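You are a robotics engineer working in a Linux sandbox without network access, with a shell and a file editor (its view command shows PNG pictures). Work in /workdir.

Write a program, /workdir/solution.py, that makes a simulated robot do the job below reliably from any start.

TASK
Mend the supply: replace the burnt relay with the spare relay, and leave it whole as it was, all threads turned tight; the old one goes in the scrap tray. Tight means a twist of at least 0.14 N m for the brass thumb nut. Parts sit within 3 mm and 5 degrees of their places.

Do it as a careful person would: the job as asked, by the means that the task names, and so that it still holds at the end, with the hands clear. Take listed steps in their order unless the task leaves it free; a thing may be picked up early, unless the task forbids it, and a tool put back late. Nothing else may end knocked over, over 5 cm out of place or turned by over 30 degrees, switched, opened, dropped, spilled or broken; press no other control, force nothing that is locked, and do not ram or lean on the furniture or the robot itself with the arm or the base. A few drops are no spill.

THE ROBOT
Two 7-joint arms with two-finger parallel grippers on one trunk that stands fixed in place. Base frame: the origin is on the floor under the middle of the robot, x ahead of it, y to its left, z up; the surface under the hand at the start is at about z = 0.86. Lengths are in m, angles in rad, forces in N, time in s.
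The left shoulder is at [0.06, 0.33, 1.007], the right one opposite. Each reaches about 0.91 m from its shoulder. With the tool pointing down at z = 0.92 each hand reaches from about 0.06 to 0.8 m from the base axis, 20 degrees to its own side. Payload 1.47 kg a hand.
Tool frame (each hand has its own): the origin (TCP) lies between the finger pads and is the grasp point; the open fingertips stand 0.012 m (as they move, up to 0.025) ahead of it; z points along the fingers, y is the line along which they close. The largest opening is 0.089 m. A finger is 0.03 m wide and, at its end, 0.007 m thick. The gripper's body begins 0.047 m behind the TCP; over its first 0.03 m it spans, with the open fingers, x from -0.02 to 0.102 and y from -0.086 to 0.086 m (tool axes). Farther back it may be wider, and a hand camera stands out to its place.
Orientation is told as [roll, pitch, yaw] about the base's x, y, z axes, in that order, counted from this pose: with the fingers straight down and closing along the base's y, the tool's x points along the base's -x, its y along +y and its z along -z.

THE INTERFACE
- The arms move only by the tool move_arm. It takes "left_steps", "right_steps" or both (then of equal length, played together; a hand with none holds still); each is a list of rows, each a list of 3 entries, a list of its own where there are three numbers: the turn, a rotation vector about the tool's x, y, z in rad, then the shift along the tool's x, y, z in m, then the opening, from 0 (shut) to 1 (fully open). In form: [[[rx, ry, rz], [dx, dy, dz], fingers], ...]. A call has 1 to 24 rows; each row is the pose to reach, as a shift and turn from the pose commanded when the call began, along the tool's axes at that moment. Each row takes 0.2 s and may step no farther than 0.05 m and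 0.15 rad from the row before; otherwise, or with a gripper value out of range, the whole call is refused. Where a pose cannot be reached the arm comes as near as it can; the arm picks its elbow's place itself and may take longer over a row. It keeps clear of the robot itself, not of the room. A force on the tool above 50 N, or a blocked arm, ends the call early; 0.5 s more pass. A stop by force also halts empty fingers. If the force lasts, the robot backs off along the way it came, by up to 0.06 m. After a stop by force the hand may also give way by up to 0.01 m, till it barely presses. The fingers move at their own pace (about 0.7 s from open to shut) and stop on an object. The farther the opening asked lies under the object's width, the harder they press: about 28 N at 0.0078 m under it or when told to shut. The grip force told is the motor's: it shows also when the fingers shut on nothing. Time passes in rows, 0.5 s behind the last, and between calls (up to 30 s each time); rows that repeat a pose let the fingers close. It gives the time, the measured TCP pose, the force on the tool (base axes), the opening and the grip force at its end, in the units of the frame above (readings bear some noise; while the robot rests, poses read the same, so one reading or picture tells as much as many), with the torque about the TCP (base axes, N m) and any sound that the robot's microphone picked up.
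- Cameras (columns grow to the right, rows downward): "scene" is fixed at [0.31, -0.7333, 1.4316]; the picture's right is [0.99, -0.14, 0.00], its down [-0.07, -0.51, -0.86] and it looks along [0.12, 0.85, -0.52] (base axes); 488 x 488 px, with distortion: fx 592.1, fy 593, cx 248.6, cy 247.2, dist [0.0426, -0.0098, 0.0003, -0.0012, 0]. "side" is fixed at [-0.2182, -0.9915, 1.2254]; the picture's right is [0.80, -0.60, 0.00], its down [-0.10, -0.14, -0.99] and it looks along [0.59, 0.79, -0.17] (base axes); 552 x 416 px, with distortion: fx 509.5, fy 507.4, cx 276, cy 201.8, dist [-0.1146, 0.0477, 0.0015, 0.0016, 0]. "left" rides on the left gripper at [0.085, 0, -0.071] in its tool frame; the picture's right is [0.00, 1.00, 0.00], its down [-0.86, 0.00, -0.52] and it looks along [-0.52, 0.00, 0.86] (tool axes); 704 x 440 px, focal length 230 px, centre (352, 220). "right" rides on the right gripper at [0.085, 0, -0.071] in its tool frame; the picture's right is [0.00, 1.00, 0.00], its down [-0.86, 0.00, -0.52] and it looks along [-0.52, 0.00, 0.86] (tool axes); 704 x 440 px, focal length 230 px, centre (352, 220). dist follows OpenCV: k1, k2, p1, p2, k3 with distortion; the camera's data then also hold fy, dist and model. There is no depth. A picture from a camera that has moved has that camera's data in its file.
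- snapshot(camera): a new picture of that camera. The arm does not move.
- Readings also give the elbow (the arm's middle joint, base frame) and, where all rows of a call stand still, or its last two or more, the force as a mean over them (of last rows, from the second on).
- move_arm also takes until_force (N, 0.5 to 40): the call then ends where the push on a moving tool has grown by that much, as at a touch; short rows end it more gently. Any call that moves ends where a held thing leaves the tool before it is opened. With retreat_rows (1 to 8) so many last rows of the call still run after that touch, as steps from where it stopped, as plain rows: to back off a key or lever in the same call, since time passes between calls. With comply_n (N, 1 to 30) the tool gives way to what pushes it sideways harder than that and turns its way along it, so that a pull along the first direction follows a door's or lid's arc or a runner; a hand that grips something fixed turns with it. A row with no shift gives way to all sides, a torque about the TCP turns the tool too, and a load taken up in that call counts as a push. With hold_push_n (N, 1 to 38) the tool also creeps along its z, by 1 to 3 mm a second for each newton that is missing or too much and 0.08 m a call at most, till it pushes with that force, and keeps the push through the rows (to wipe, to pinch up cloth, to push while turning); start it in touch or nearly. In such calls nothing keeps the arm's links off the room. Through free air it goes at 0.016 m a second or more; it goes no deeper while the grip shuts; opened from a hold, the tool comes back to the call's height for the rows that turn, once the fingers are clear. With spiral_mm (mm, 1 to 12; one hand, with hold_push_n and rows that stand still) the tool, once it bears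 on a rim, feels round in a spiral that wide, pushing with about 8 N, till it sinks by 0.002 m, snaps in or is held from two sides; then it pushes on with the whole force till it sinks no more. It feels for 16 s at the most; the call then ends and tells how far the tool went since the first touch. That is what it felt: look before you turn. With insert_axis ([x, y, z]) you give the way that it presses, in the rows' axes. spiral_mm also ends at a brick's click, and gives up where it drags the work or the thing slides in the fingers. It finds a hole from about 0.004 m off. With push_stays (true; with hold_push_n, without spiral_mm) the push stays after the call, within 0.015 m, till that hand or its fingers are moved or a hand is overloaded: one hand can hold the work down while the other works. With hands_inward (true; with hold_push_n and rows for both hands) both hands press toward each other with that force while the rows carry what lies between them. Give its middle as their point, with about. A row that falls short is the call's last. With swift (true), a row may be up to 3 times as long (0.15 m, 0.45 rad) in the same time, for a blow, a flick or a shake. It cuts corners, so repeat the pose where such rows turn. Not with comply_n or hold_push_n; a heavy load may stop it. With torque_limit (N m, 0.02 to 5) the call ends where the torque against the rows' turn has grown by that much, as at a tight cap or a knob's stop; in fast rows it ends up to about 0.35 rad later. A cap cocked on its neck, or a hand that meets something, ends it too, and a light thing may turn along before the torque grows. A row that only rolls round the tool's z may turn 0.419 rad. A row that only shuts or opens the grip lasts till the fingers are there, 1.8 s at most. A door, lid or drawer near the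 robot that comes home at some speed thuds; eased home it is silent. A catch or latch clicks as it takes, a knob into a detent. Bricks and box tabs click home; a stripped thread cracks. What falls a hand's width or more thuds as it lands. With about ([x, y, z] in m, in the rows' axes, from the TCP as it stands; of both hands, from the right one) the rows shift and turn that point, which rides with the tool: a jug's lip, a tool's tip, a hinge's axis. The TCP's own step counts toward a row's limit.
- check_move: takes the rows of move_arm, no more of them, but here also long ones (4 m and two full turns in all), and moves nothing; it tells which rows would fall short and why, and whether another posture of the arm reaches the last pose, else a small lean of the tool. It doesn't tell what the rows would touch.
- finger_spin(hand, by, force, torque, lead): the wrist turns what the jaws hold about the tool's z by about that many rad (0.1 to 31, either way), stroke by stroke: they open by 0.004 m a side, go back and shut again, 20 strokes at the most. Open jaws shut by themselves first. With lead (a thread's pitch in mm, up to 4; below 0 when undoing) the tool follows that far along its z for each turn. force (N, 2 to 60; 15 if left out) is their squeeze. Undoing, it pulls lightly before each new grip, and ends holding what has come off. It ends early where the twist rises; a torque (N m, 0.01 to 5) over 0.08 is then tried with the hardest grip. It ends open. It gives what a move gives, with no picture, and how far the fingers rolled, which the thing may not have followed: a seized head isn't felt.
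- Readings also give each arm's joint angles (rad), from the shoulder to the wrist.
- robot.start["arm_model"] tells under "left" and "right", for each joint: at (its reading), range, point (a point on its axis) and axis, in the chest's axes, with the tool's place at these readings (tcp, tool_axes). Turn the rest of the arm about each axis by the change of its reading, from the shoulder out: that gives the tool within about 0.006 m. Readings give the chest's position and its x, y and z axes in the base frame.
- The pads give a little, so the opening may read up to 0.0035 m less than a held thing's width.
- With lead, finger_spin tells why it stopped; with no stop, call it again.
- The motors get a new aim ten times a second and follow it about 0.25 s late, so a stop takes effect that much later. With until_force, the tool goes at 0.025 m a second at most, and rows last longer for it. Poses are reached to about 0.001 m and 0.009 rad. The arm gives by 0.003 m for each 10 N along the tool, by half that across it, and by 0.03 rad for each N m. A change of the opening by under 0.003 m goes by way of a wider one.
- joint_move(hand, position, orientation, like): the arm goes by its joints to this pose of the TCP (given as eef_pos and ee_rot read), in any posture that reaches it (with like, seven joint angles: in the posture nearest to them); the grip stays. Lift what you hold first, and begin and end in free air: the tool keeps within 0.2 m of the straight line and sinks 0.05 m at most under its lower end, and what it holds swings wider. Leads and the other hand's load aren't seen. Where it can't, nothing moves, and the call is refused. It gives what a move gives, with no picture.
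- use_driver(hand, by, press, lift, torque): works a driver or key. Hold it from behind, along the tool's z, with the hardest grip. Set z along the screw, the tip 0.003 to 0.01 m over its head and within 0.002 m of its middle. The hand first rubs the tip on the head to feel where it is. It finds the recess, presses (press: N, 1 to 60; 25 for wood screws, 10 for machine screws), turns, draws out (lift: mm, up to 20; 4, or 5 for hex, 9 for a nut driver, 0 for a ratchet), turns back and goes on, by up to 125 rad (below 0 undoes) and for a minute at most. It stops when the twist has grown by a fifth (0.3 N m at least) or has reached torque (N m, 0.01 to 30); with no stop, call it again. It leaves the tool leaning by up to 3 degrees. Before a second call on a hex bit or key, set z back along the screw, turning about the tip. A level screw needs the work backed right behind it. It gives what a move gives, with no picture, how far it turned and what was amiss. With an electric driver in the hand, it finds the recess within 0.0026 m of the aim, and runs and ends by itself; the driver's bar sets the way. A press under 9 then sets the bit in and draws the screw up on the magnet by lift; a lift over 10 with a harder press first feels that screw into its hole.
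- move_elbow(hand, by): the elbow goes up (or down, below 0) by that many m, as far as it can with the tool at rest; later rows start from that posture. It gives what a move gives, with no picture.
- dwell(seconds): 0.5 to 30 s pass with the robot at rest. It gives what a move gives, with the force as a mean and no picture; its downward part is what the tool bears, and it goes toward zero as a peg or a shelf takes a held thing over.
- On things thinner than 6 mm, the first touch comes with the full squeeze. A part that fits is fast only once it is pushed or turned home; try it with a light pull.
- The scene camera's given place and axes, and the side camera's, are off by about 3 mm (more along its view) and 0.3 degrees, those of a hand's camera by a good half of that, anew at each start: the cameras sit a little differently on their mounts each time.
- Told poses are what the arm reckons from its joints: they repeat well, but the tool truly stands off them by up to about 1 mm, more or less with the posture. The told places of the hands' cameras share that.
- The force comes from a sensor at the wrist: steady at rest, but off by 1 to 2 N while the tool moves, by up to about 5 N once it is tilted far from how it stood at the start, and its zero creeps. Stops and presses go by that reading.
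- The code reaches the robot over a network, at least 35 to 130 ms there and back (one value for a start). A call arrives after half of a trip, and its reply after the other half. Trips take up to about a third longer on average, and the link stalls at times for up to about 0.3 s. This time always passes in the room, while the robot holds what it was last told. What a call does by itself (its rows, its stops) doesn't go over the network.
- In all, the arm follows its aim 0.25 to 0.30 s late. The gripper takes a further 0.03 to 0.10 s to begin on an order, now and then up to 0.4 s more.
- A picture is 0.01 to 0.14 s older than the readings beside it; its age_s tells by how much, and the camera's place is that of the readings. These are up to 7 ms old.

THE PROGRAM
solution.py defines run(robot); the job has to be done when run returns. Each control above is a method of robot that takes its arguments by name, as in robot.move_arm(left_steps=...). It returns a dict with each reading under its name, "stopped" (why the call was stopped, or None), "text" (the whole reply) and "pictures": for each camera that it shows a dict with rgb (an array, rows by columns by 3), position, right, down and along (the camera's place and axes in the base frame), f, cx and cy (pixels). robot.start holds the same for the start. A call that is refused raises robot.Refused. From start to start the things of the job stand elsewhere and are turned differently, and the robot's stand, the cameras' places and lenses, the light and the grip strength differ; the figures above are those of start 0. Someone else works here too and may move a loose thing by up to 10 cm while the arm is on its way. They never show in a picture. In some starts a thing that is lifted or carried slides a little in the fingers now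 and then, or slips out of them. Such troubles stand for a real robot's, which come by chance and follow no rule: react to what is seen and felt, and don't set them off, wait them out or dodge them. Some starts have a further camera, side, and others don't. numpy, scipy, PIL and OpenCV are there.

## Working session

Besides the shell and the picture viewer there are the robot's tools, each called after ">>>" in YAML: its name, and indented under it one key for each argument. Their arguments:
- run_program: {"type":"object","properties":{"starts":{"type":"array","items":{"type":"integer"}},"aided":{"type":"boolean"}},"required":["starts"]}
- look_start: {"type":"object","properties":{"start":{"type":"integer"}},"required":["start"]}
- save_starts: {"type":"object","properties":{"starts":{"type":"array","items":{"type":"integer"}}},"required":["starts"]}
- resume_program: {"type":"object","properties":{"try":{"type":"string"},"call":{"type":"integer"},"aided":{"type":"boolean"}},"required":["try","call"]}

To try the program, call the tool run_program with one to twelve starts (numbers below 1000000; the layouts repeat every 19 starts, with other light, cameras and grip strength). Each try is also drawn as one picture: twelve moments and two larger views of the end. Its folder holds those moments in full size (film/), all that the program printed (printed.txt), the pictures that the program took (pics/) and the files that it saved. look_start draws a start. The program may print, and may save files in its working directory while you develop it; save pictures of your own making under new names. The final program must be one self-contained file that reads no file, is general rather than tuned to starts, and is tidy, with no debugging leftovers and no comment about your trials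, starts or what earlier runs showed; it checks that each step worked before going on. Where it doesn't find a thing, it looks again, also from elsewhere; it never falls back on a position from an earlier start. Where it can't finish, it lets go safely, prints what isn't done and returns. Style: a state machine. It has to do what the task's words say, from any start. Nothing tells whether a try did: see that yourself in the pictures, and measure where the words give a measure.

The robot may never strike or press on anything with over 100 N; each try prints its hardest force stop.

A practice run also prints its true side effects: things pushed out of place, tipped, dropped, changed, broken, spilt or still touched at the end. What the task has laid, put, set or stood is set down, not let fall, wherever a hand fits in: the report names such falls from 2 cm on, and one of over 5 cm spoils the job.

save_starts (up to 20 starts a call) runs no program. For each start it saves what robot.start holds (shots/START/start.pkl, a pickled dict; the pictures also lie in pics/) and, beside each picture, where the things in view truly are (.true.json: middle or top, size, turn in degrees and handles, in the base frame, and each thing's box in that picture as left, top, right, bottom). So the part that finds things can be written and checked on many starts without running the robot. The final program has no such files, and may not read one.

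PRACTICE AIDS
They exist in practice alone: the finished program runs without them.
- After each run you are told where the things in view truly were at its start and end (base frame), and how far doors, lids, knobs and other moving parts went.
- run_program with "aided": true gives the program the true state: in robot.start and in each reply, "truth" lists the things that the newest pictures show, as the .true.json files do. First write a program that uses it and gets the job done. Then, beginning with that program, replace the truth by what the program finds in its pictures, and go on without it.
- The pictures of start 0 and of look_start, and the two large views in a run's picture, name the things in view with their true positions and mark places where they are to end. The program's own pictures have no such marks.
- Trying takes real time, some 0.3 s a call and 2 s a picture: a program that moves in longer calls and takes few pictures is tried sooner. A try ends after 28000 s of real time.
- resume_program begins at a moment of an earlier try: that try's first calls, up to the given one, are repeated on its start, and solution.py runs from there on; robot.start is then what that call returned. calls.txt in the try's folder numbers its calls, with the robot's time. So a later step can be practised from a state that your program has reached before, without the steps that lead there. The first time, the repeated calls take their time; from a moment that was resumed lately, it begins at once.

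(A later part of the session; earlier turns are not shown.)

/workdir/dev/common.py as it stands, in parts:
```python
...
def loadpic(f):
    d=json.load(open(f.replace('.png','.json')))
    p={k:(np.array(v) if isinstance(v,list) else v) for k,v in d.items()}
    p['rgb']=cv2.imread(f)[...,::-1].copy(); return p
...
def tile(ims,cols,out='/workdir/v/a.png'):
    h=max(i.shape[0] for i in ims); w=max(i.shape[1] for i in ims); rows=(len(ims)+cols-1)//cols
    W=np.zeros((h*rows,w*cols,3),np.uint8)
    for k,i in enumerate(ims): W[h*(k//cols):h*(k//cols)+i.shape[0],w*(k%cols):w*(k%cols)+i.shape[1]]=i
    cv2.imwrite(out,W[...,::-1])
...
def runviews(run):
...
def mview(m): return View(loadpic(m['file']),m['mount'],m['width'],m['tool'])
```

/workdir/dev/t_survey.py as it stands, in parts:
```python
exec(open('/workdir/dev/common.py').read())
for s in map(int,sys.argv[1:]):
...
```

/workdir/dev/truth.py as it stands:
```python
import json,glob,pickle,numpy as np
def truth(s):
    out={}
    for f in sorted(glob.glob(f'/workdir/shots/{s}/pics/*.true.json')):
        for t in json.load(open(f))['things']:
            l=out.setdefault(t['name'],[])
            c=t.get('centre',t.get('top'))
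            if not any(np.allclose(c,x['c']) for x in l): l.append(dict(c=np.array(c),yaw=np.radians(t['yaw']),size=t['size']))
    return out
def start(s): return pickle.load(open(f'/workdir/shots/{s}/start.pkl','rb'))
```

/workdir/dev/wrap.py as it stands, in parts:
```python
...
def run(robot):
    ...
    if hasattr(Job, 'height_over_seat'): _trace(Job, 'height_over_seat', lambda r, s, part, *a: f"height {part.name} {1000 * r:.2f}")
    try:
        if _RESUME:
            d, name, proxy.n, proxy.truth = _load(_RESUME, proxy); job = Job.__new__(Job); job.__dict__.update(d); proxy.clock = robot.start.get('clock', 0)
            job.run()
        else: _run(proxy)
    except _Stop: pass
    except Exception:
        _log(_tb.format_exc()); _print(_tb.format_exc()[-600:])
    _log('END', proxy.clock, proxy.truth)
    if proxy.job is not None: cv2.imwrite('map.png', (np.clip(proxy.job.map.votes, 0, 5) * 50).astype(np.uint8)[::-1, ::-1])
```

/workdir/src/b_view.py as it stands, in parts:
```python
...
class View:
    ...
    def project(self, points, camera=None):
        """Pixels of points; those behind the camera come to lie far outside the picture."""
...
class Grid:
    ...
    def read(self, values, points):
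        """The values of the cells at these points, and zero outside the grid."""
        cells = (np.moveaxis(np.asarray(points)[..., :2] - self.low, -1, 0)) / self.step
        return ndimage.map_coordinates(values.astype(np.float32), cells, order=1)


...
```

>>> run_program:
  starts: [0,1,2,5,6,7,8,9,10,12,13,16]
  aided: true

```text
start 0: the program ran to its end; ended at 221 s after 126 calls; force stops 0; side effects: none; picture: runs/020_start0/film.png
truly, at the start (base frame, m): bench supply case middle [0.492, -0.072, 0.898], turned -112.0 degrees; supply cover middle [0.499, -0.075, 0.935], turned -112.0 degrees; spare relay middle [0.47, -0.222, 0.881], turned 164.0 degrees; brass thumb nut middle [0.531, 0.005, 0.933], turned -112.0 degrees; brass thumb nut middle [0.467, -0.155, 0.933], turned -112.0 degrees; scrap top [0.399, 0.13, 0.864], turned -90.0 degrees; scrap tray middle [0.399, 0.13, 0.875], turned -90.0 degrees; supply leaflet middle [0.746, 0.048, 0.993], turned -91.0 degrees
truly, at the end (base frame, m): bench supply case middle [0.491, -0.072, 0.898], turned -112.0 degrees; supply cover middle [0.499, -0.075, 0.935], turned -112.0 degrees; spare relay middle [0.47, -0.222, 0.881], turned 164.0 degrees; brass thumb nut middle [0.342, -0.03, 0.866], turned 104.0 degrees; brass thumb nut middle [0.358, -0.222, 0.866], turned -100.0 degrees; scrap top [0.399, 0.13, 0.864], turned -90.0 degrees; scrap tray middle [0.399, 0.13, 0.875], turned -90.0 degrees
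t=218.2 PARK_NUT the nut is not where it was
                                                            ~^^^^^^^^^^^^
  File "solution.py", line 1497, in recover
    part.pose, part.status, part.just_found = self.locate(part), Status.LOOSE, True
                                              ~~~~~~~~~~~^^^^^^
  File "solution.py", line 1789, in g
    r = f(*a, **k); _log('    ' + fmt(r, *a, **k)); return r
  File "solution.py", line 1113, in locate
    for spot in sorted(part.kind.spots(views[-4:]), key=lambda p: math.dist(p, part.centre))[:3]:
                       ^^^^^^^^^^^^^^^
AttributeError: 'Kind' object has no attribute 'spots'

start 1: the program ran to its end; ended at 564 s after 377 calls; force stops 0; side effects: ps burnt was dropped, not set down; picture: runs/020_start1/film.png
truly, at the start (base frame, m): bench supply case middle [0.553, 0.047, 0.898], turned -97.0 degrees; supply cover middle [0.561, 0.046, 0.935], turned -97.0 degrees; spare relay middle [0.547, 0.198, 0.881], turned -158.0 degrees; brass thumb nut middle [0.571, 0.132, 0.933], turned -97.0 degrees; brass thumb nut middle [0.551, -0.039, 0.933], turned -97.0 degrees; scrap top [0.449, 0.33, 0.864], turned -90.0 degrees; scrap tray middle [0.449, 0.33, 0.875], turned -90.0 degrees
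truly, at the end (base frame, m): bench supply case middle [0.553, 0.048, 0.898], turned -97.0 degrees; supply cover middle [0.518, -0.166, 0.879], turned 3.0 degrees; spare relay middle [0.503, 0.173, 0.874], turned 136.0 degrees; brass thumb nut middle [0.516, -0.123, 0.867], turned -22.0 degrees; brass thumb nut middle [0.337, -0.046, 0.866], turned -101.0 degrees; burnt relay middle [0.58, -0.025, 0.88], turned 101.0 degrees; scrap top [0.449, 0.33, 0.864], turned -90.0 degrees; black tool tray middle [0.775, -0.384, 0.89], turned -90.0 degrees; orange desoldering pump middle [0.785, -0.434, 0.874], turned -82.0 degrees; scrap tray middle [0.449, 0.33, 0.875], turned -90.0 degrees
t=280.3 LIES nut0 ([0.51, -0.119, 0.869], -8.0, 41)
t=324.9 LIES nut1 ([0.337, -0.046, 0.866], -101.0, 180)
t=438.6 LIES burnt ([0.58, -0.025, 0.88], 117.0, 90)
t=498.1 LIES spare ([0.503, 0.173, 0.874], 136.0, 90)
t=552.0 LIES cover ([0.518, -0.166, 0.879], 3.0, 8)

start 2: the program ran to its end; ended at 479 s after 309 calls; force stops 0; side effects: none; picture: runs/020_start2/film.png
truly, at the start (base frame, m): bench supply case middle [0.64, -0.042, 0.898], turned -104.0 degrees; supply cover middle [0.647, -0.044, 0.935], turned -104.0 degrees; spare relay middle [0.674, -0.328, 0.881], turned -143.0 degrees; brass thumb nut middle [0.668, 0.039, 0.933], turned -104.0 degrees; brass thumb nut middle [0.627, -0.128, 0.933], turned -104.0 degrees; burnt relay middle [0.639, -0.079, 0.894], turned -104.0 degrees; scrap top [0.599, 0.18, 0.864], turned -90.0 degrees; scrap tray middle [0.599, 0.18, 0.875], turned -90.0 degrees
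truly, at the end (base frame, m): bench supply case middle [0.64, -0.042, 0.898], turned -104.0 degrees; supply cover middle [0.599, -0.477, 0.871], turned -60.0 degrees; spare relay middle [0.7, -0.386, 0.881], turned -136.0 degrees; brass thumb nut middle [0.542, -0.259, 0.866], turned 153.0 degrees; brass thumb nut middle [0.475, 0.133, 0.866], turned 58.0 degrees; burnt relay middle [0.667, -0.089, 0.894], turned -121.0 degrees; scrap top [0.599, 0.18, 0.864], turned -90.0 degrees; black tool tray middle [0.925, -0.534, 0.89], turned -90.0 degrees; orange desoldering pump middle [0.935, -0.584, 0.874], turned -82.0 degrees
t=286.1 LIES nut0 ([0.542, -0.259, 0.866], 153.0, 180)
t=334.3 LIES nut1 ([0.475, 0.133, 0.866], 58.0, 180)
t=454.1 LIES burnt ([0.667, -0.089, 0.894], -121.0, 49)
Traceback (most recent call last):
  File "solution.py", line 1859, in run
    else: _run(proxy)
          ~~~~^^^^^^^
  File "solution.py", line 1745, in run
    Job(robot).run()
    ~~~~~~~~~~~~~~^^
  File "solution.py", line 1901, in run
    arm = job.grip(job.spare, [job.seat_of(job.spare)]); arm.withdraw()
  File "solution.py", line 1293, in grip
    self.look_at(part, arm)
    ~~~~~~~~~~~~^^^^^^^^^^^
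  File "solution.py", line 1155, in look_at
    raise Setback(f"the {part.name} is not where it was")
<run_path>.Setback: the spare relay is not where it was

start 5: the program ran to its end; ended at 228 s after 134 calls; force stops 0; side effects: none; picture: runs/020_start5/film.png
truly, at the start (base frame, m): bench supply case middle [0.542, -0.014, 0.898], turned -27.0 degrees; supply cover middle [0.545, -0.007, 0.935], turned -27.0 degrees; spare relay middle [0.525, -0.222, 0.881], turned -124.0 degrees; brass thumb nut middle [0.469, 0.032, 0.933], turned -27.0 degrees; brass thumb nut middle [0.622, -0.046, 0.933], turned -27.0 degrees; burnt relay middle [0.577, -0.023, 0.894], turned -27.0 degrees; scrap top [0.499, 0.23, 0.864], turned -90.0 degrees; scrap tray middle [0.499, 0.23, 0.875], turned -90.0 degrees
truly, at the end (base frame, m): bench supply case middle [0.541, -0.015, 0.898], turned -27.0 degrees; supply cover middle [0.545, -0.008, 0.935], turned -27.0 degrees; spare relay middle [0.525, -0.222, 0.881], turned -124.0 degrees; brass thumb nut middle [0.431, -0.223, 0.866], turned 88.0 degrees; brass thumb nut middle [0.502, -0.142, 0.866], turned -161.0 degrees; burnt relay middle [0.577, -0.024, 0.894], turned -27.0 degrees; scrap top [0.499, 0.23, 0.864], turned -90.0 degrees; scrap tray middle [0.499, 0.23, 0.875], turned -90.0 degrees; supply leaflet middle [0.826, 0.067, 0.993], turned -78.0 degrees
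Traceback (most recent call last):
  File "solution.py", line 1859, in run
    else: _run(proxy)
          ~~~~^^^^^^^
  File "solution.py", line 1745, in run
    Job(robot).run()
    ~~~~~~~~~~~~~~^^
  File "solution.py", line 1893, in run
    arm = job.grip(nut, [nut.pose])
  File "solution.py", line 1293, in grip
    self.look_at(part, arm)
    ~~~~~~~~~~~~^^^^^^^^^^^
  File "solution.py", line 1155, in look_at
    raise Setback(f"the {part.name} is not where it was")
<run_path>.Setback: the nut is not where it was

start 6: the program ran to its end; ended at 276 s after 172 calls; force stops 0; side effects: none; picture: runs/020_start6/film.png
truly, at the start (base frame, m): bench supply case middle [0.57, -0.106, 0.898], turned -116.0 degrees; supply cover middle [0.577, -0.109, 0.935], turned -116.0 degrees; spare relay middle [0.608, -0.345, 0.881], turned 156.0 degrees; brass thumb nut middle [0.614, -0.032, 0.933], turned -116.0 degrees; brass thumb nut middle [0.54, -0.187, 0.933], turned -116.0 degrees; scrap top [0.549, 0.13, 0.864], turned -90.0 degrees; scrap tray middle [0.549, 0.13, 0.875], turned -90.0 degrees
truly, at the end (base frame, m): bench supply case middle [0.57, -0.106, 0.898], turned -116.0 degrees; supply cover middle [0.577, -0.109, 0.935], turned -116.0 degrees; spare relay middle [0.608, -0.345, 0.881], turned 156.0 degrees; brass thumb nut middle [0.571, -0.195, 0.933], turned 69.0 degrees; brass thumb nut middle [0.549, -0.526, 0.866], turned -142.0 degrees; scrap top [0.549, 0.13, 0.864], turned -90.0 degrees; black tool tray middle [0.875, -0.584, 0.89], turned -90.0 degrees; grey banana plug middle [0.796, -0.753, 0.864], turned -90.0 degrees; orange desoldering pump middle [0.885, -0.634, 0.874], turned -82.0 degrees
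t=253.5 LIES nut0 ([0.571, -0.195, 0.933], 69.0, 180)
Traceback (most recent call last):
  File "solution.py", line 1859, in run
    else: _run(proxy)
          ~~~~^^^^^^^
  File "solution.py", line 1745, in run
    Job(robot).run()
    ~~~~~~~~~~~~~~^^
  File "solution.py", line 1893, in run
    arm = job.grip(nut, [nut.pose])
  File "solution.py", line 1290, in grip
    self.look_at(part, arm)
    ~~~~~~~~~~~~^^^^^^^^^^^
  File "solution.py", line 1155, in look_at
    raise Setback(f"the {part.name} is not where it was")
<run_path>.Setback: the nut is not where it was

start 7: the program ran to its end; ended at 238 s after 138 calls; force stops 0; side effects: none; picture: runs/020_start7/film.png
truly, at the start (base frame, m): bench supply case middle [0.561, -0.022, 0.898], turned -74.0 degrees; supply cover middle [0.569, -0.02, 0.935], turned -74.0 degrees; spare relay middle [0.6, -0.184, 0.881], turned 15.0 degrees; brass thumb nut middle [0.546, 0.063, 0.933], turned -74.0 degrees; brass thumb nut middle [0.592, -0.103, 0.933], turned -74.0 degrees; scrap top [0.499, 0.18, 0.864], turned -90.0 degrees; scrap tray middle [0.499, 0.18, 0.875], turned -90.0 degrees
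truly, at the end (base frame, m): bench supply case middle [0.561, -0.022, 0.898], turned -74.0 degrees; supply cover middle [0.569, -0.02, 0.935], turned -74.0 degrees; spare relay middle [0.6, -0.184, 0.881], turned 15.0 degrees; brass thumb nut middle [0.374, -0.047, 0.866], turned 92.0 degrees; brass thumb nut middle [0.406, 0.001, 0.866], turned -138.0 degrees; scrap top [0.499, 0.18, 0.864], turned -90.0 degrees; scrap tray middle [0.499, 0.18, 0.875], turned -90.0 degrees
Traceback (most recent call last):
  File "solution.py", line 1859, in run
    else: _run(proxy)
          ~~~~^^^^^^^
  File "solution.py", line 1745, in run
    Job(robot).run()
    ~~~~~~~~~~~~~~^^
  File "solution.py", line 1893, in run
    arm = job.grip(nut, [nut.pose])
  File "solution.py", line 1296, in grip
    self.close_on(arm, part, grasp)
    ~~~~~~~~~~~~~^^^^^^^^^^^^^^^^^^
  File "solution.py", line 1307, in close_on
    raise Setback(f"the fingers did not close on the {part.name}")
<run_path>.Setback: the fingers did not close on the nut

start 8: the program ran to its end; ended at 326 s after 210 calls; force stops 0; side effects: none; picture: runs/020_start8/film.png
truly, at the start (base frame, m): bench supply case middle [0.496, -0.17, 0.898], turned -103.0 degrees; supply cover middle [0.504, -0.172, 0.935], turned -103.0 degrees; spare relay middle [0.47, -0.367, 0.881], turned 94.0 degrees; brass thumb nut middle [0.523, -0.088, 0.933], turned -103.0 degrees; brass thumb nut middle [0.484, -0.256, 0.933], turned -103.0 degrees; scrap top [0.449, 0.13, 0.864], turned -90.0 degrees; scrap tray middle [0.449, 0.13, 0.875], turned -90.0 degrees
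truly, at the end (base frame, m): bench supply case middle [0.496, -0.17, 0.898], turned -103.0 degrees; supply cover middle [0.503, -0.172, 0.935], turned -103.0 degrees; spare relay middle [0.47, -0.367, 0.881], turned 94.0 degrees; brass thumb nut middle [0.509, -0.233, 0.933], turned -163.0 degrees; brass thumb nut middle [0.374, -0.312, 0.871], turned 65.0 degrees; scrap top [0.449, 0.13, 0.864], turned -90.0 degrees; supply leaflet middle [0.722, -0.004, 0.993], turned -85.0 degrees; scrap tray middle [0.449, 0.13, 0.875], turned -90.0 degrees
t=251.8 LIES nut0 ([0.509, -0.233, 0.933], -163.0, 180)
t=306.7 LIES nut1 ([0.374, -0.312, 0.871], 65.0, 90)
t=323.6 PARK_NUT the nut is not where it was
                                                            ~^^^^^^^^^^^^
  File "solution.py", line 1497, in recover
    part.pose, part.status, part.just_found = self.locate(part), Status.LOOSE, True
                                              ~~~~~~~~~~~^^^^^^
  File "solution.py", line 1789, in g
    r = f(*a, **k); _log('    ' + fmt(r, *a, **k)); return r
  File "solution.py", line 1113, in locate
    for spot in sorted(part.kind.spots(views[-4:]), key=lambda p: math.dist(p, part.centre))[:3]:
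                       ^^^^^^^^^^^^^^^
AttributeError: 'Kind' object has no attribute 'spots'

start 9: the program ran to its end; ended at 236 s after 133 calls; force stops 0; side effects: none; picture: runs/020_start9/film.png
truly, at the start (base frame, m): bench supply case middle [0.507, -0.177, 0.898], turned -81.0 degrees; supply cover middle [0.515, -0.176, 0.935], turned -81.0 degrees; spare relay middle [0.462, -0.324, 0.881], turned -24.0 degrees; brass thumb nut middle [0.501, -0.091, 0.933], turned -81.0 degrees; brass thumb nut middle [0.529, -0.261, 0.933], turned -81.0 degrees; burnt relay middle [0.521, -0.211, 0.894], turned -81.0 degrees; scrap top [0.498, 0.06, 0.864], turned 106.0 degrees; scrap tray middle [0.498, 0.06, 0.875], turned 106.0 degrees
truly, at the end (base frame, m): bench supply case middle [0.507, -0.177, 0.898], turned -81.0 degrees; supply cover middle [0.515, -0.176, 0.935], turned -81.0 degrees; spare relay middle [0.462, -0.324, 0.881], turned -24.0 degrees; brass thumb nut middle [0.341, -0.303, 0.866], turned 64.0 degrees; brass thumb nut middle [0.486, -0.43, 0.866], turned 165.0 degrees; burnt relay middle [0.52, -0.211, 0.894], turned -81.0 degrees; scrap top [0.498, 0.06, 0.864], turned 106.0 degrees; scrap tray middle [0.498, 0.06, 0.875], turned 106.0 degrees
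Traceback (most recent call last):
  File "solution.py", line 1859, in run
    else: _run(proxy)
          ~~~~^^^^^^^
  File "solution.py", line 1745, in run
    Job(robot).run()
    ~~~~~~~~~~~~~~^^
  File "solution.py", line 1893, in run
    arm = job.grip(nut, [nut.pose])
  File "solution.py", line 1290, in grip
    self.look_at(part, arm)
    ~~~~~~~~~~~~^^^^^^^^^^^
  File "solution.py", line 1155, in look_at
    raise Setback(f"the {part.name} is not where it was")
<run_path>.Setback: the nut is not where it was

start 10: the program ran to its end; ended at 423 s after 284 calls; force stops 0; side effects: ps cover is still touched; picture: runs/020_start10/film.png
truly, at the start (base frame, m): bench supply case middle [0.452, 0.062, 0.898], turned -22.0 degrees; supply cover middle [0.455, 0.069, 0.935], turned -22.0 degrees; spare relay middle [0.34, -0.177, 0.881], turned 102.0 degrees; brass thumb nut middle [0.376, 0.101, 0.933], turned -22.0 degrees; brass thumb nut middle [0.535, 0.037, 0.933], turned -22.0 degrees; scrap top [0.399, 0.28, 0.864], turned -90.0 degrees; scrap tray middle [0.399, 0.28, 0.875], turned -90.0 degrees
truly, at the end (base frame, m): bench supply case middle [0.452, 0.061, 0.898], turned -22.0 degrees; supply cover middle [0.456, 0.07, 0.935], turned -22.0 degrees; spare relay middle [0.34, -0.177, 0.881], turned 102.0 degrees; brass thumb nut middle [0.56, 0.016, 0.866], turned 76.0 degrees; brass thumb nut middle [0.379, 0.023, 0.866], turned 44.0 degrees; burnt relay middle [0.488, 0.055, 0.894], turned -22.0 degrees; scrap top [0.399, 0.28, 0.864], turned -90.0 degrees; scrap tray middle [0.399, 0.28, 0.875], turned -90.0 degrees; supply leaflet middle [0.725, 0.233, 0.993], turned -91.0 degrees
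t=260.1 LIES nut0 ([0.56, 0.016, 0.866], 76.0, 0)
t=307.1 LIES nut1 ([0.379, 0.023, 0.866], 44.0, 0)
t=331.8 PARK_NUT something is in the hand's way
t=338.8 PARK_NUT something is in the hand's way
t=345.8 PARK_NUT something is in the hand's way
t=352.8 PARK_NUT something is in the hand's way
t=359.8 PARK_NUT something is in the hand's way
t=366.7 PARK_NUT something is in the hand's way
t=373.9 PARK_NUT something is in the hand's way
t=381.1 PARK_NUT something is in the hand's way
t=388.1 PARK_NUT something is in the hand's way
t=395.1 PARK_NUT something is in the hand's way
t=402.1 PARK_NUT something is in the hand's way
t=409.1 PARK_NUT something is in the hand's way
t=416.2 PARK_NUT something is in the hand's way
t=423.2 PARK_NUT something is in the hand's way

start 12: the program ran to its end; ended at 398 s after 252 calls; force stops 0; side effects: none; picture: runs/020_start12/film.png
truly, at the start (base frame, m): bench supply case middle [0.645, 0.107, 0.898], turned -105.0 degrees; supply cover middle [0.653, 0.105, 0.935], turned -105.0 degrees; spare relay middle [0.628, -0.198, 0.881], turned -42.0 degrees; brass thumb nut middle [0.675, 0.188, 0.933], turned -105.0 degrees; brass thumb nut middle [0.631, 0.022, 0.933], turned -105.0 degrees; scrap top [0.549, 0.33, 0.864], turned -90.0 degrees; scrap tray middle [0.549, 0.33, 0.875], turned -90.0 degrees
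truly, at the end (base frame, m): bench supply case middle [0.645, 0.107, 0.898], turned -105.0 degrees; supply cover middle [0.653, 0.105, 0.935], turned -105.0 degrees; spare relay middle [0.628, -0.198, 0.881], turned -42.0 degrees; brass thumb nut middle [0.649, 0.055, 0.933], turned -78.0 degrees; brass thumb nut middle [0.54, 0.05, 0.866], turned 21.0 degrees; scrap top [0.549, 0.33, 0.864], turned -90.0 degrees; supply leaflet middle [0.9, 0.148, 0.993], turned -100.0 degrees; scrap tray middle [0.549, 0.33, 0.875], turned -90.0 degrees
t=303.0 LIES nut0 ([0.649, 0.055, 0.933], -78.0, 180)
t=361.1 LIES nut1 ([0.54, 0.05, 0.866], 21.0, 180)
t=392.9 PARK_NUT the nut is not where it was
                                                            ~^^^^^^^^^^^^
  File "solution.py", line 1497, in recover
    part.pose, part.status, part.just_found = self.locate(part), Status.LOOSE, True
                                              ~~~~~~~~~~~^^^^^^
  File "solution.py", line 1789, in g
    r = f(*a, **k); _log('    ' + fmt(r, *a, **k)); return r
  File "solution.py", line 1113, in locate
    for spot in sorted(part.kind.spots(views[-4:]), key=lambda p: math.dist(p, part.centre))[:3]:
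                       ^^^^^^^^^^^^^^^
AttributeError: 'Kind' object has no attribute 'spots'

start 13: the program ran to its end; ended at 316 s after 208 calls; force stops 0; side effects: none; picture: runs/020_start13/film.png
truly, at the start (base frame, m): bench supply case middle [0.581, -0.181, 0.898], turned -113.0 degrees; supply cover middle [0.589, -0.184, 0.935], turned -113.0 degrees; spare relay middle [0.434, -0.319, 0.881], turned -94.0 degrees; brass thumb nut middle [0.622, -0.105, 0.933], turned -113.0 degrees; brass thumb nut middle [0.555, -0.263, 0.933], turned -113.0 degrees; scrap top [0.499, 0.13, 0.864], turned -90.0 degrees; scrap tray middle [0.499, 0.13, 0.875], turned -90.0 degrees
truly, at the end (base frame, m): bench supply case middle [0.581, -0.181, 0.898], turned -113.0 degrees; supply cover middle [0.589, -0.184, 0.935], turned -113.0 degrees; spare relay middle [0.434, -0.319, 0.881], turned -94.0 degrees; brass thumb nut middle [0.566, -0.23, 0.938], turned 4.0 degrees; brass thumb nut middle [0.462, -0.172, 0.866], turned -64.0 degrees; scrap top [0.499, 0.13, 0.864], turned -90.0 degrees; supply leaflet middle [0.867, 0.023, 0.993], turned -102.0 degrees; scrap tray middle [0.499, 0.13, 0.875], turned -90.0 degrees
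t=252.9 LIES nut0 ([0.566, -0.23, 0.938], 4.0, 90)
t=297.7 LIES nut1 ([0.462, -0.172, 0.866], -64.0, 180)
t=313.8 PARK_NUT the nut is not where it was
                                                            ~^^^^^^^^^^^^
  File "solution.py", line 1497, in recover
    part.pose, part.status, part.just_found = self.locate(part), Status.LOOSE, True
                                              ~~~~~~~~~~~^^^^^^
  File "solution.py", line 1789, in g
    r = f(*a, **k); _log('    ' + fmt(r, *a, **k)); return r
  File "solution.py", line 1113, in locate
    for spot in sorted(part.kind.spots(views[-4:]), key=lambda p: math.dist(p, part.centre))[:3]:
                       ^^^^^^^^^^^^^^^
AttributeError: 'Kind' object has no attribute 'spots'

start 16: the program ran to its end; ended at 220 s after 128 calls; force stops 0; side effects: none; picture: runs/020_start16/film.png
truly, at the start (base frame, m): bench supply case middle [0.528, 0.025, 0.898], turned -60.0 degrees; supply cover middle [0.535, 0.029, 0.935], turned -60.0 degrees; spare relay middle [0.619, -0.222, 0.881], turned -117.0 degrees; brass thumb nut middle [0.492, 0.103, 0.933], turned -60.0 degrees; brass thumb nut middle [0.577, -0.046, 0.933], turned -60.0 degrees; burnt relay middle [0.552, -0.003, 0.894], turned -60.0 degrees; scrap top [0.499, 0.33, 0.864], turned -90.0 degrees; scrap tray middle [0.499, 0.33, 0.875], turned -90.0 degrees
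truly, at the end (base frame, m): bench supply case middle [0.528, 0.024, 0.898], turned -61.0 degrees; supply cover middle [0.534, 0.028, 0.935], turned -61.0 degrees; spare relay middle [0.619, -0.222, 0.881], turned -117.0 degrees; brass thumb nut middle [0.408, 0.194, 0.866], turned 115.0 degrees; brass thumb nut middle [0.423, -0.078, 0.866], turned -149.0 degrees; burnt relay middle [0.552, -0.003, 0.894], turned -61.0 degrees; scrap top [0.499, 0.33, 0.864], turned -90.0 degrees; scrap tray middle [0.499, 0.33, 0.875], turned -90.0 degrees
t=217.2 PARK_NUT the nut is not where it was
                                                            ~^^^^^^^^^^^^
  File "solution.py", line 1497, in recover
    part.pose, part.status, part.just_found = self.locate(part), Status.LOOSE, True
                                              ~~~~~~~~~~~^^^^^^
  File "solution.py", line 1789, in g
    r = f(*a, **k); _log('    ' + fmt(r, *a, **k)); return r
  File "solution.py", line 1113, in locate
    for spot in sorted(part.kind.spots(views[-4:]), key=lambda p: math.dist(p, part.centre))[:3]:
                       ^^^^^^^^^^^^^^^
AttributeError: 'Kind' object has no attribute 'spots'
```

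```bash
cd /workdir; sed -i 's/_print(_tb.format_exc()\[-600:\])/_print(_tb.format_exc()[-150:])/' dev/wrap.py; cat > /tmp/t.py <<'E'
exec(open('/workdir/dev/common.py').read())
ims=[]
def crop(m,c,tag):
    v=mview(m); p=v.project(np.array([c]))[0]; u,w=np.clip(p,(24,24),(680,416)).astype(int); rgb=loadpic(m['file'])['rgb']
    im=cv2.resize(rgb[w-24:w+24,u-24:u+24],None,fx=3.2,fy=3.2,interpolation=cv2.INTER_CUBIC)
    cv2.putText(im,tag,(2,12),0,0.4,(255,0,0),1); ims.append(im)
for s in (0,16):
    m=runviews(f'020_start{s}')[-2]
    c=min(m['truth']['brass thumb nut'],key=lambda t:math.dist(t[0],m['tool'][:3,3])); crop(m,c[0],f"{s} fail")
for s in (1,2,6,8,10,12,13):
    for m in runviews(f'020_start{s}'):
        if m['state'].startswith('CLOSE nut'):
            c=min(m['truth']['brass thumb nut'],key=lambda t:math.dist(t[0][:2],m['tool'][:2,3])); 
            if math.dist(c[0][:2],m['tool'][:2,3])<0.04: crop(m,c[0],f"{s} t{c[2]} z{c[0][2]}")
ims.insert(2,ims[0]*0)
tile(ims,9)
E
python3 /tmp/t.py
```

```text
(no output)
```

View /workdir/v/a.png

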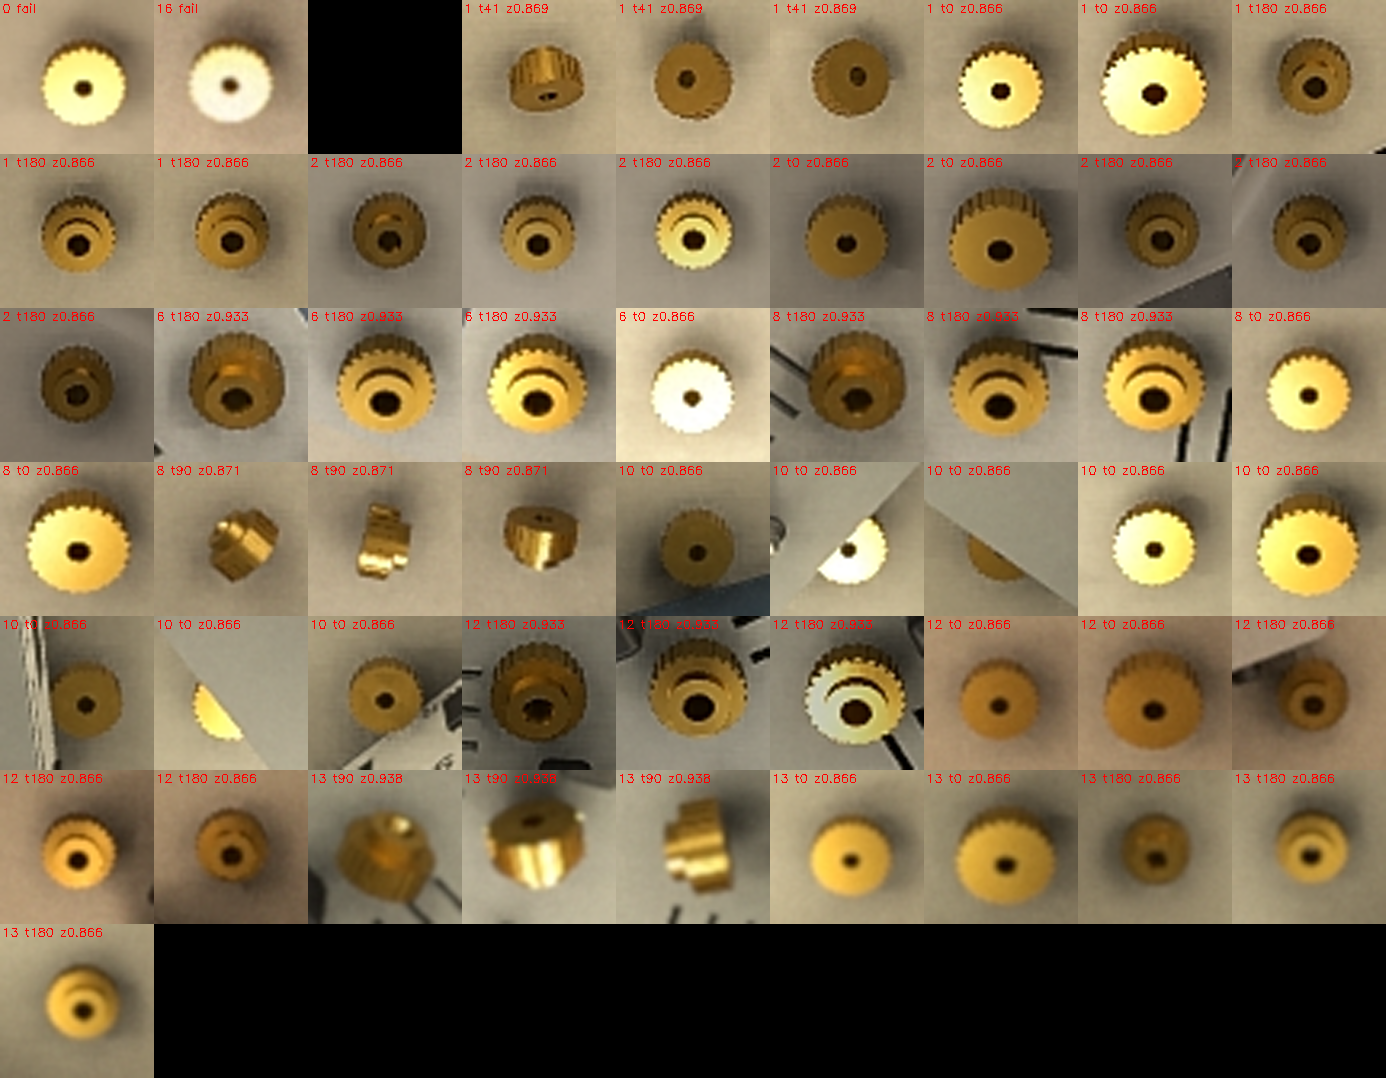

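```bash
cd /workdir && ls && wc -l src/* && cat build.sh && cat src/a_base.py src/b_view.py
```

```text
build.sh
dev
old
pics
runs
shots
solution.py
src
start0
v
  118 src/a_base.py
  114 src/b_view.py
  218 src/c_shape.py
  171 src/d_find.py
  228 src/e_arm.py
  130 src/f_parts.py
  379 src/g_bench.py
  387 src/h_job.py
 1745 total
#!/bin/bash
# [HOOK=dev/x.py] build.sh [final | TRY CALL]
cd /workdir
if [ "$1" = final ]; then cat src/*.py > solution.py; else cat src/*.py dev/wrap.py $HOOK > solution.py
  if [ -n "$2" ]; then echo "_RESUME = '$(cat runs/$1/state_$2.txt)'" >> solution.py; fi
fi
python3 -c "import ast;ast.parse(open('solution.py').read())" && python3 -c "import solution" && wc -l solution.py
"""Replace the burnt relay of a bench supply with the spare one.

The job runs as a state machine over what is known of the parts (see Job).  Each
part is found by fitting a model of its edges to the pictures.  It is looked at
again just before it is gripped or set down, and every step is checked by sight
or touch before the next one begins.
"""
import copy
import math
from collections import Counter, namedtuple
from enum import Enum, auto

import cv2
import numpy as np
from scipy import ndimage
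from scipy.optimize import least_squares
from scipy.spatial.transform import Rotation

# ---------------------------------------------------------------------- sizes
# Lengths are in metres.  A part's frame has its origin in the middle of its
# underside, with z up and x along the supply's long side.

BENCH = 0.86                        # height of the bench top
CASE = (0.200, 0.120, 0.064)
WALL = 0.003
COVER = (0.200, 0.120, 0.003)
HANDLE = (0.060, 0.014, 0.020)
STUD_X, STUD_TOP = 0.086, 0.077     # the studs, in the case's frame
SOCKET = (0.036, 0.0, 0.0137)       # a relay that is plugged in, likewise
RELAY = (0.021, 0.028, 0.0415)      # with its pins
PINS = 0.0065
NUT_RADIUS, NUT_HEIGHT = 0.011, 0.013
PITCH = 0.0008
TRAY = (0.130, 0.100, 0.030)
TRAY_FLOOR = 0.004

HANDS = ("right", "left")
SHOULDER = {"right": np.array([0.06, -0.33, 1.007]), "left": np.array([0.06, 0.33, 1.007])}
FULL_OPENING = 0.0888
DOWN = np.diag([-1.0, 1.0, -1.0, 1.0])      # the tool's axes at zero roll, pitch and yaw


# ---------------------------------------------------------------------- poses

def pose(position=(0, 0, 0), turn=(0, 0, 0)):
    """A 4 x 4 pose from a position and a rotation vector."""
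    matrix = np.eye(4)
    matrix[:3, :3] = Rotation.from_rotvec(turn).as_matrix()
    matrix[:3, 3] = position
    return matrix


def level(x, y, z, yaw=0.0):
    return pose((x, y, z), (0, 0, yaw))


def shifted(matrix, x=0.0, y=0.0, z=0.0):
    """The pose moved along the base's axes."""
    return pose((x, y, z)) @ matrix


def at_height(matrix, z):
    return shifted(matrix, z=z - matrix[2, 3])


def levelled(matrix, z):
    return level(matrix[0, 3], matrix[1, 3], z, yaw_of(matrix))


def inverse(matrix):
    return np.linalg.inv(matrix)


def carry(matrix, points):
    """Points of a frame, told in the frame that holds it."""
    return np.asarray(points, float) @ matrix[:3, :3].T + matrix[:3, 3]


def turn_of(matrix):
    return Rotation.from_matrix(matrix[:3, :3]).as_rotvec()


def yaw_of(matrix):
    return math.atan2(-matrix[0, 1], matrix[1, 1])


def tilt_of(matrix):
    return math.acos(min(1.0, abs(matrix[2, 2])))


def heading(angle):
    return np.array([math.cos(angle), math.sin(angle)])


def wrap(angle, period=2 * math.pi):
    return (angle + period / 2) % period - period / 2


def apart(a, b):
    """The level distance between two poses."""
    return float(np.linalg.norm(a[:2, 3] - b[:2, 3]))


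def block(size, x=0.0, y=0.0, z=0.0):
    """The low and the high corner of a box that stands at this place."""
    half = np.array([size[0] / 2, size[1] / 2, 0.0])
    return np.array([-half, half + (0, 0, size[2])]) + (x, y, z)


def corners(low, high):
    return np.array([(x, y, z) for x in (low[0], high[0]) for y in (low[1], high[1])
                     for z in (low[2], high[2])])


def fingertip_lead(opening):
    """How far the fingertips stand ahead of the TCP; the fingers swing on links."""
    return math.sqrt(0.055 ** 2 - (opening / 2 - 0.0089) ** 2) - 0.030


# ------------------------------------------------------------------- pictures

class View:
    """A picture with its camera.  Its colours are scaled so that the bench is white."""

    def __init__(self, picture, mount=None, opening=None, tool=None):
        axes = np.column_stack([picture[key] for key in ("right", "down", "along")])
        self.told = pose(picture["position"], Rotation.from_matrix(axes).as_rotvec())
        self.camera = self.told if mount is None else self.told @ mount
        self.focal = np.array([picture["f"], picture.get("fy", picture["f"])])
        self.centre = np.array([picture["cx"], picture["cy"]]) - 0.5
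        self.distortion = picture.get("dist")
        self.tool = tool
        rgb = np.asarray(picture["rgb"], np.float32) / 255
        self.clear = np.ones(rgb.shape[:2], np.uint8)
        if tool is not None:
            self._mask_gripper(opening)
        self.rgb = cv2.GaussianBlur(rgb / self._bench_colour(rgb), (0, 0), 0.6)
        self.slopes = [cv2.Sobel(self.rgb, cv2.CV_32F, 1 - k, k, scale=0.125) for k in (0, 1)]

    def _mask_gripper(self, opening):
        tip, inner = fingertip_lead(opening), opening / 2
        for side in (-1, 1):
            pad = corners((-0.016, inner - 0.001, tip + 0.001), (0.016, inner + 0.008, tip - 0.04))
            heel = corners((-0.016, inner + 0.005, tip - 0.035), (0.016, inner + 0.017, tip - 0.04))
            joint = corners((-0.018, inner + 0.003, tip - 0.037), (0.018, inner + 0.023, tip - 0.064))
            root = corners((-0.018, 0.012, -0.075), (0.018, 0.056, -0.085))
            for hull in (np.vstack([pad, heel]), np.vstack([joint, root])):
                self.mask(carry(self.tool, hull * (1, side, 1)))
        self.clear[int(0.88 * len(self.clear)):] = 0

    def mask(self, points):
        """Leave out what lies behind the convex body with these corners."""
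        outline = cv2.convexHull(np.round(self.project(points)).astype(np.int32))
        cv2.fillConvexPoly(self.clear, outline, 0)
        cv2.polylines(self.clear, [outline], True, 0, 2)

    def without(self, points):
        """A copy in which such a body is left out."""
        view = copy.copy(self)
        view.clear = self.clear.copy()
        view.mask(points)
        return view

    def _bench_colour(self, rgb):
        """The commonest bright colour where the bench should be."""
        x, y = np.meshgrid(np.arange(0.35, 0.75, 0.006), np.arange(-0.5, 0.35, 0.006))
        pixels = self.project(np.stack([x.ravel(), y.ravel(), np.full(x.size, BENCH)], -1))
        pixels = pixels[self.sees(pixels)]
        colours = sample(rgb, pixels) if len(pixels) > 300 else rgb[self.clear > 0]
        brightness = colours.sum(1)
        colours = colours[brightness >= 0.6 * np.percentile(brightness, 85)]
        return np.maximum(np.median(colours, 0), 0.05).astype(np.float32)

    def project(self, points, camera=None):
        """Pixels of points; those behind the camera come to lie far outside the picture."""
        local = carry(inverse(self.camera if camera is None else camera), points)
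        ahead = local[..., 2:] > 1e-3
        plane = np.where(ahead, local[..., :2] / np.where(ahead, local[..., 2:], 1.0), 9.0)
        plane = np.clip(plane, -9.0, 9.0)
        if self.distortion is not None:
            k1, k2, p1, p2, k3 = self.distortion
            x, y = plane[..., 0], plane[..., 1]
            r2 = x * x + y * y
            gain = 1 + r2 * (k1 + r2 * (k2 + r2 * k3))
            bent = np.stack([x * gain + 2 * p1 * x * y + p2 * (r2 + 2 * x * x),
                             y * gain + 2 * p2 * x * y + p1 * (r2 + 2 * y * y)], -1)
            plane = np.where(r2[..., None] < 1.0, bent, 9.0)
        return plane * self.focal + self.centre

    def sees(self, pixels):
        rows, columns = self.clear.shape
        u, v = np.round(pixels[..., 0]).astype(int), np.round(pixels[..., 1]).astype(int)
        inside = (u >= 2) & (u < columns - 2) & (v >= 2) & (v < rows - 2)
        return inside & (self.clear[np.clip(v, 0, rows - 1), np.clip(u, 0, columns - 1)] > 0)

    def slope(self, pixels, directions):
        """How fast the colour changes at these pixels, in these directions."""
        u, v = np.moveaxis(np.clip(np.round(pixels), 0, np.array(self.clear.shape[::-1]) - 1), -1, 0)
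        u, v = u.astype(int), v.astype(int)
        change = sum(self.slopes[k][v, u] * directions[..., k, None] for k in (0, 1))
        return change * self.clear[v, u, None]

    def from_above(self, grid, z):
        """The picture laid onto a level plane, and where on it the picture holds."""
        pixels = self.project(np.dstack([grid.points, np.full(grid.shape, z)])).astype(np.float32)
        return cv2.remap(self.rgb, pixels, None, cv2.INTER_LINEAR), self.sees(pixels)

    def pixel_size(self, point):
        return float(np.linalg.norm(point - self.camera[:3, 3]) / self.focal[0])


class Grid:
    """Square cells over a level rectangle; rows run along x and columns along y."""

    def __init__(self, low, high, step):
        self.low, self.step = np.array(low, float), step
        axes = [np.arange(a, b, step) for a, b in zip(low, high)]
        self.points = np.stack(np.meshgrid(*axes, indexing="ij"), -1)
        self.shape = self.points.shape[:2]

    def read(self, values, points):
        """The values of the cells at these points, and zero outside the grid."""
        cells = (np.moveaxis(np.asarray(points)[..., :2] - self.low, -1, 0)) / self.step
        return ndimage.map_coordinates(values.astype(np.float32), cells, order=1)


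def sample(image, pixels):
    """The colours at any array of pixels, interpolated."""
    where = [pixels[..., 1], pixels[..., 0]]
    return np.stack([ndimage.map_coordinates(image[..., k], where, order=1, mode="nearest")
                     for k in range(image.shape[2])], -1)
```

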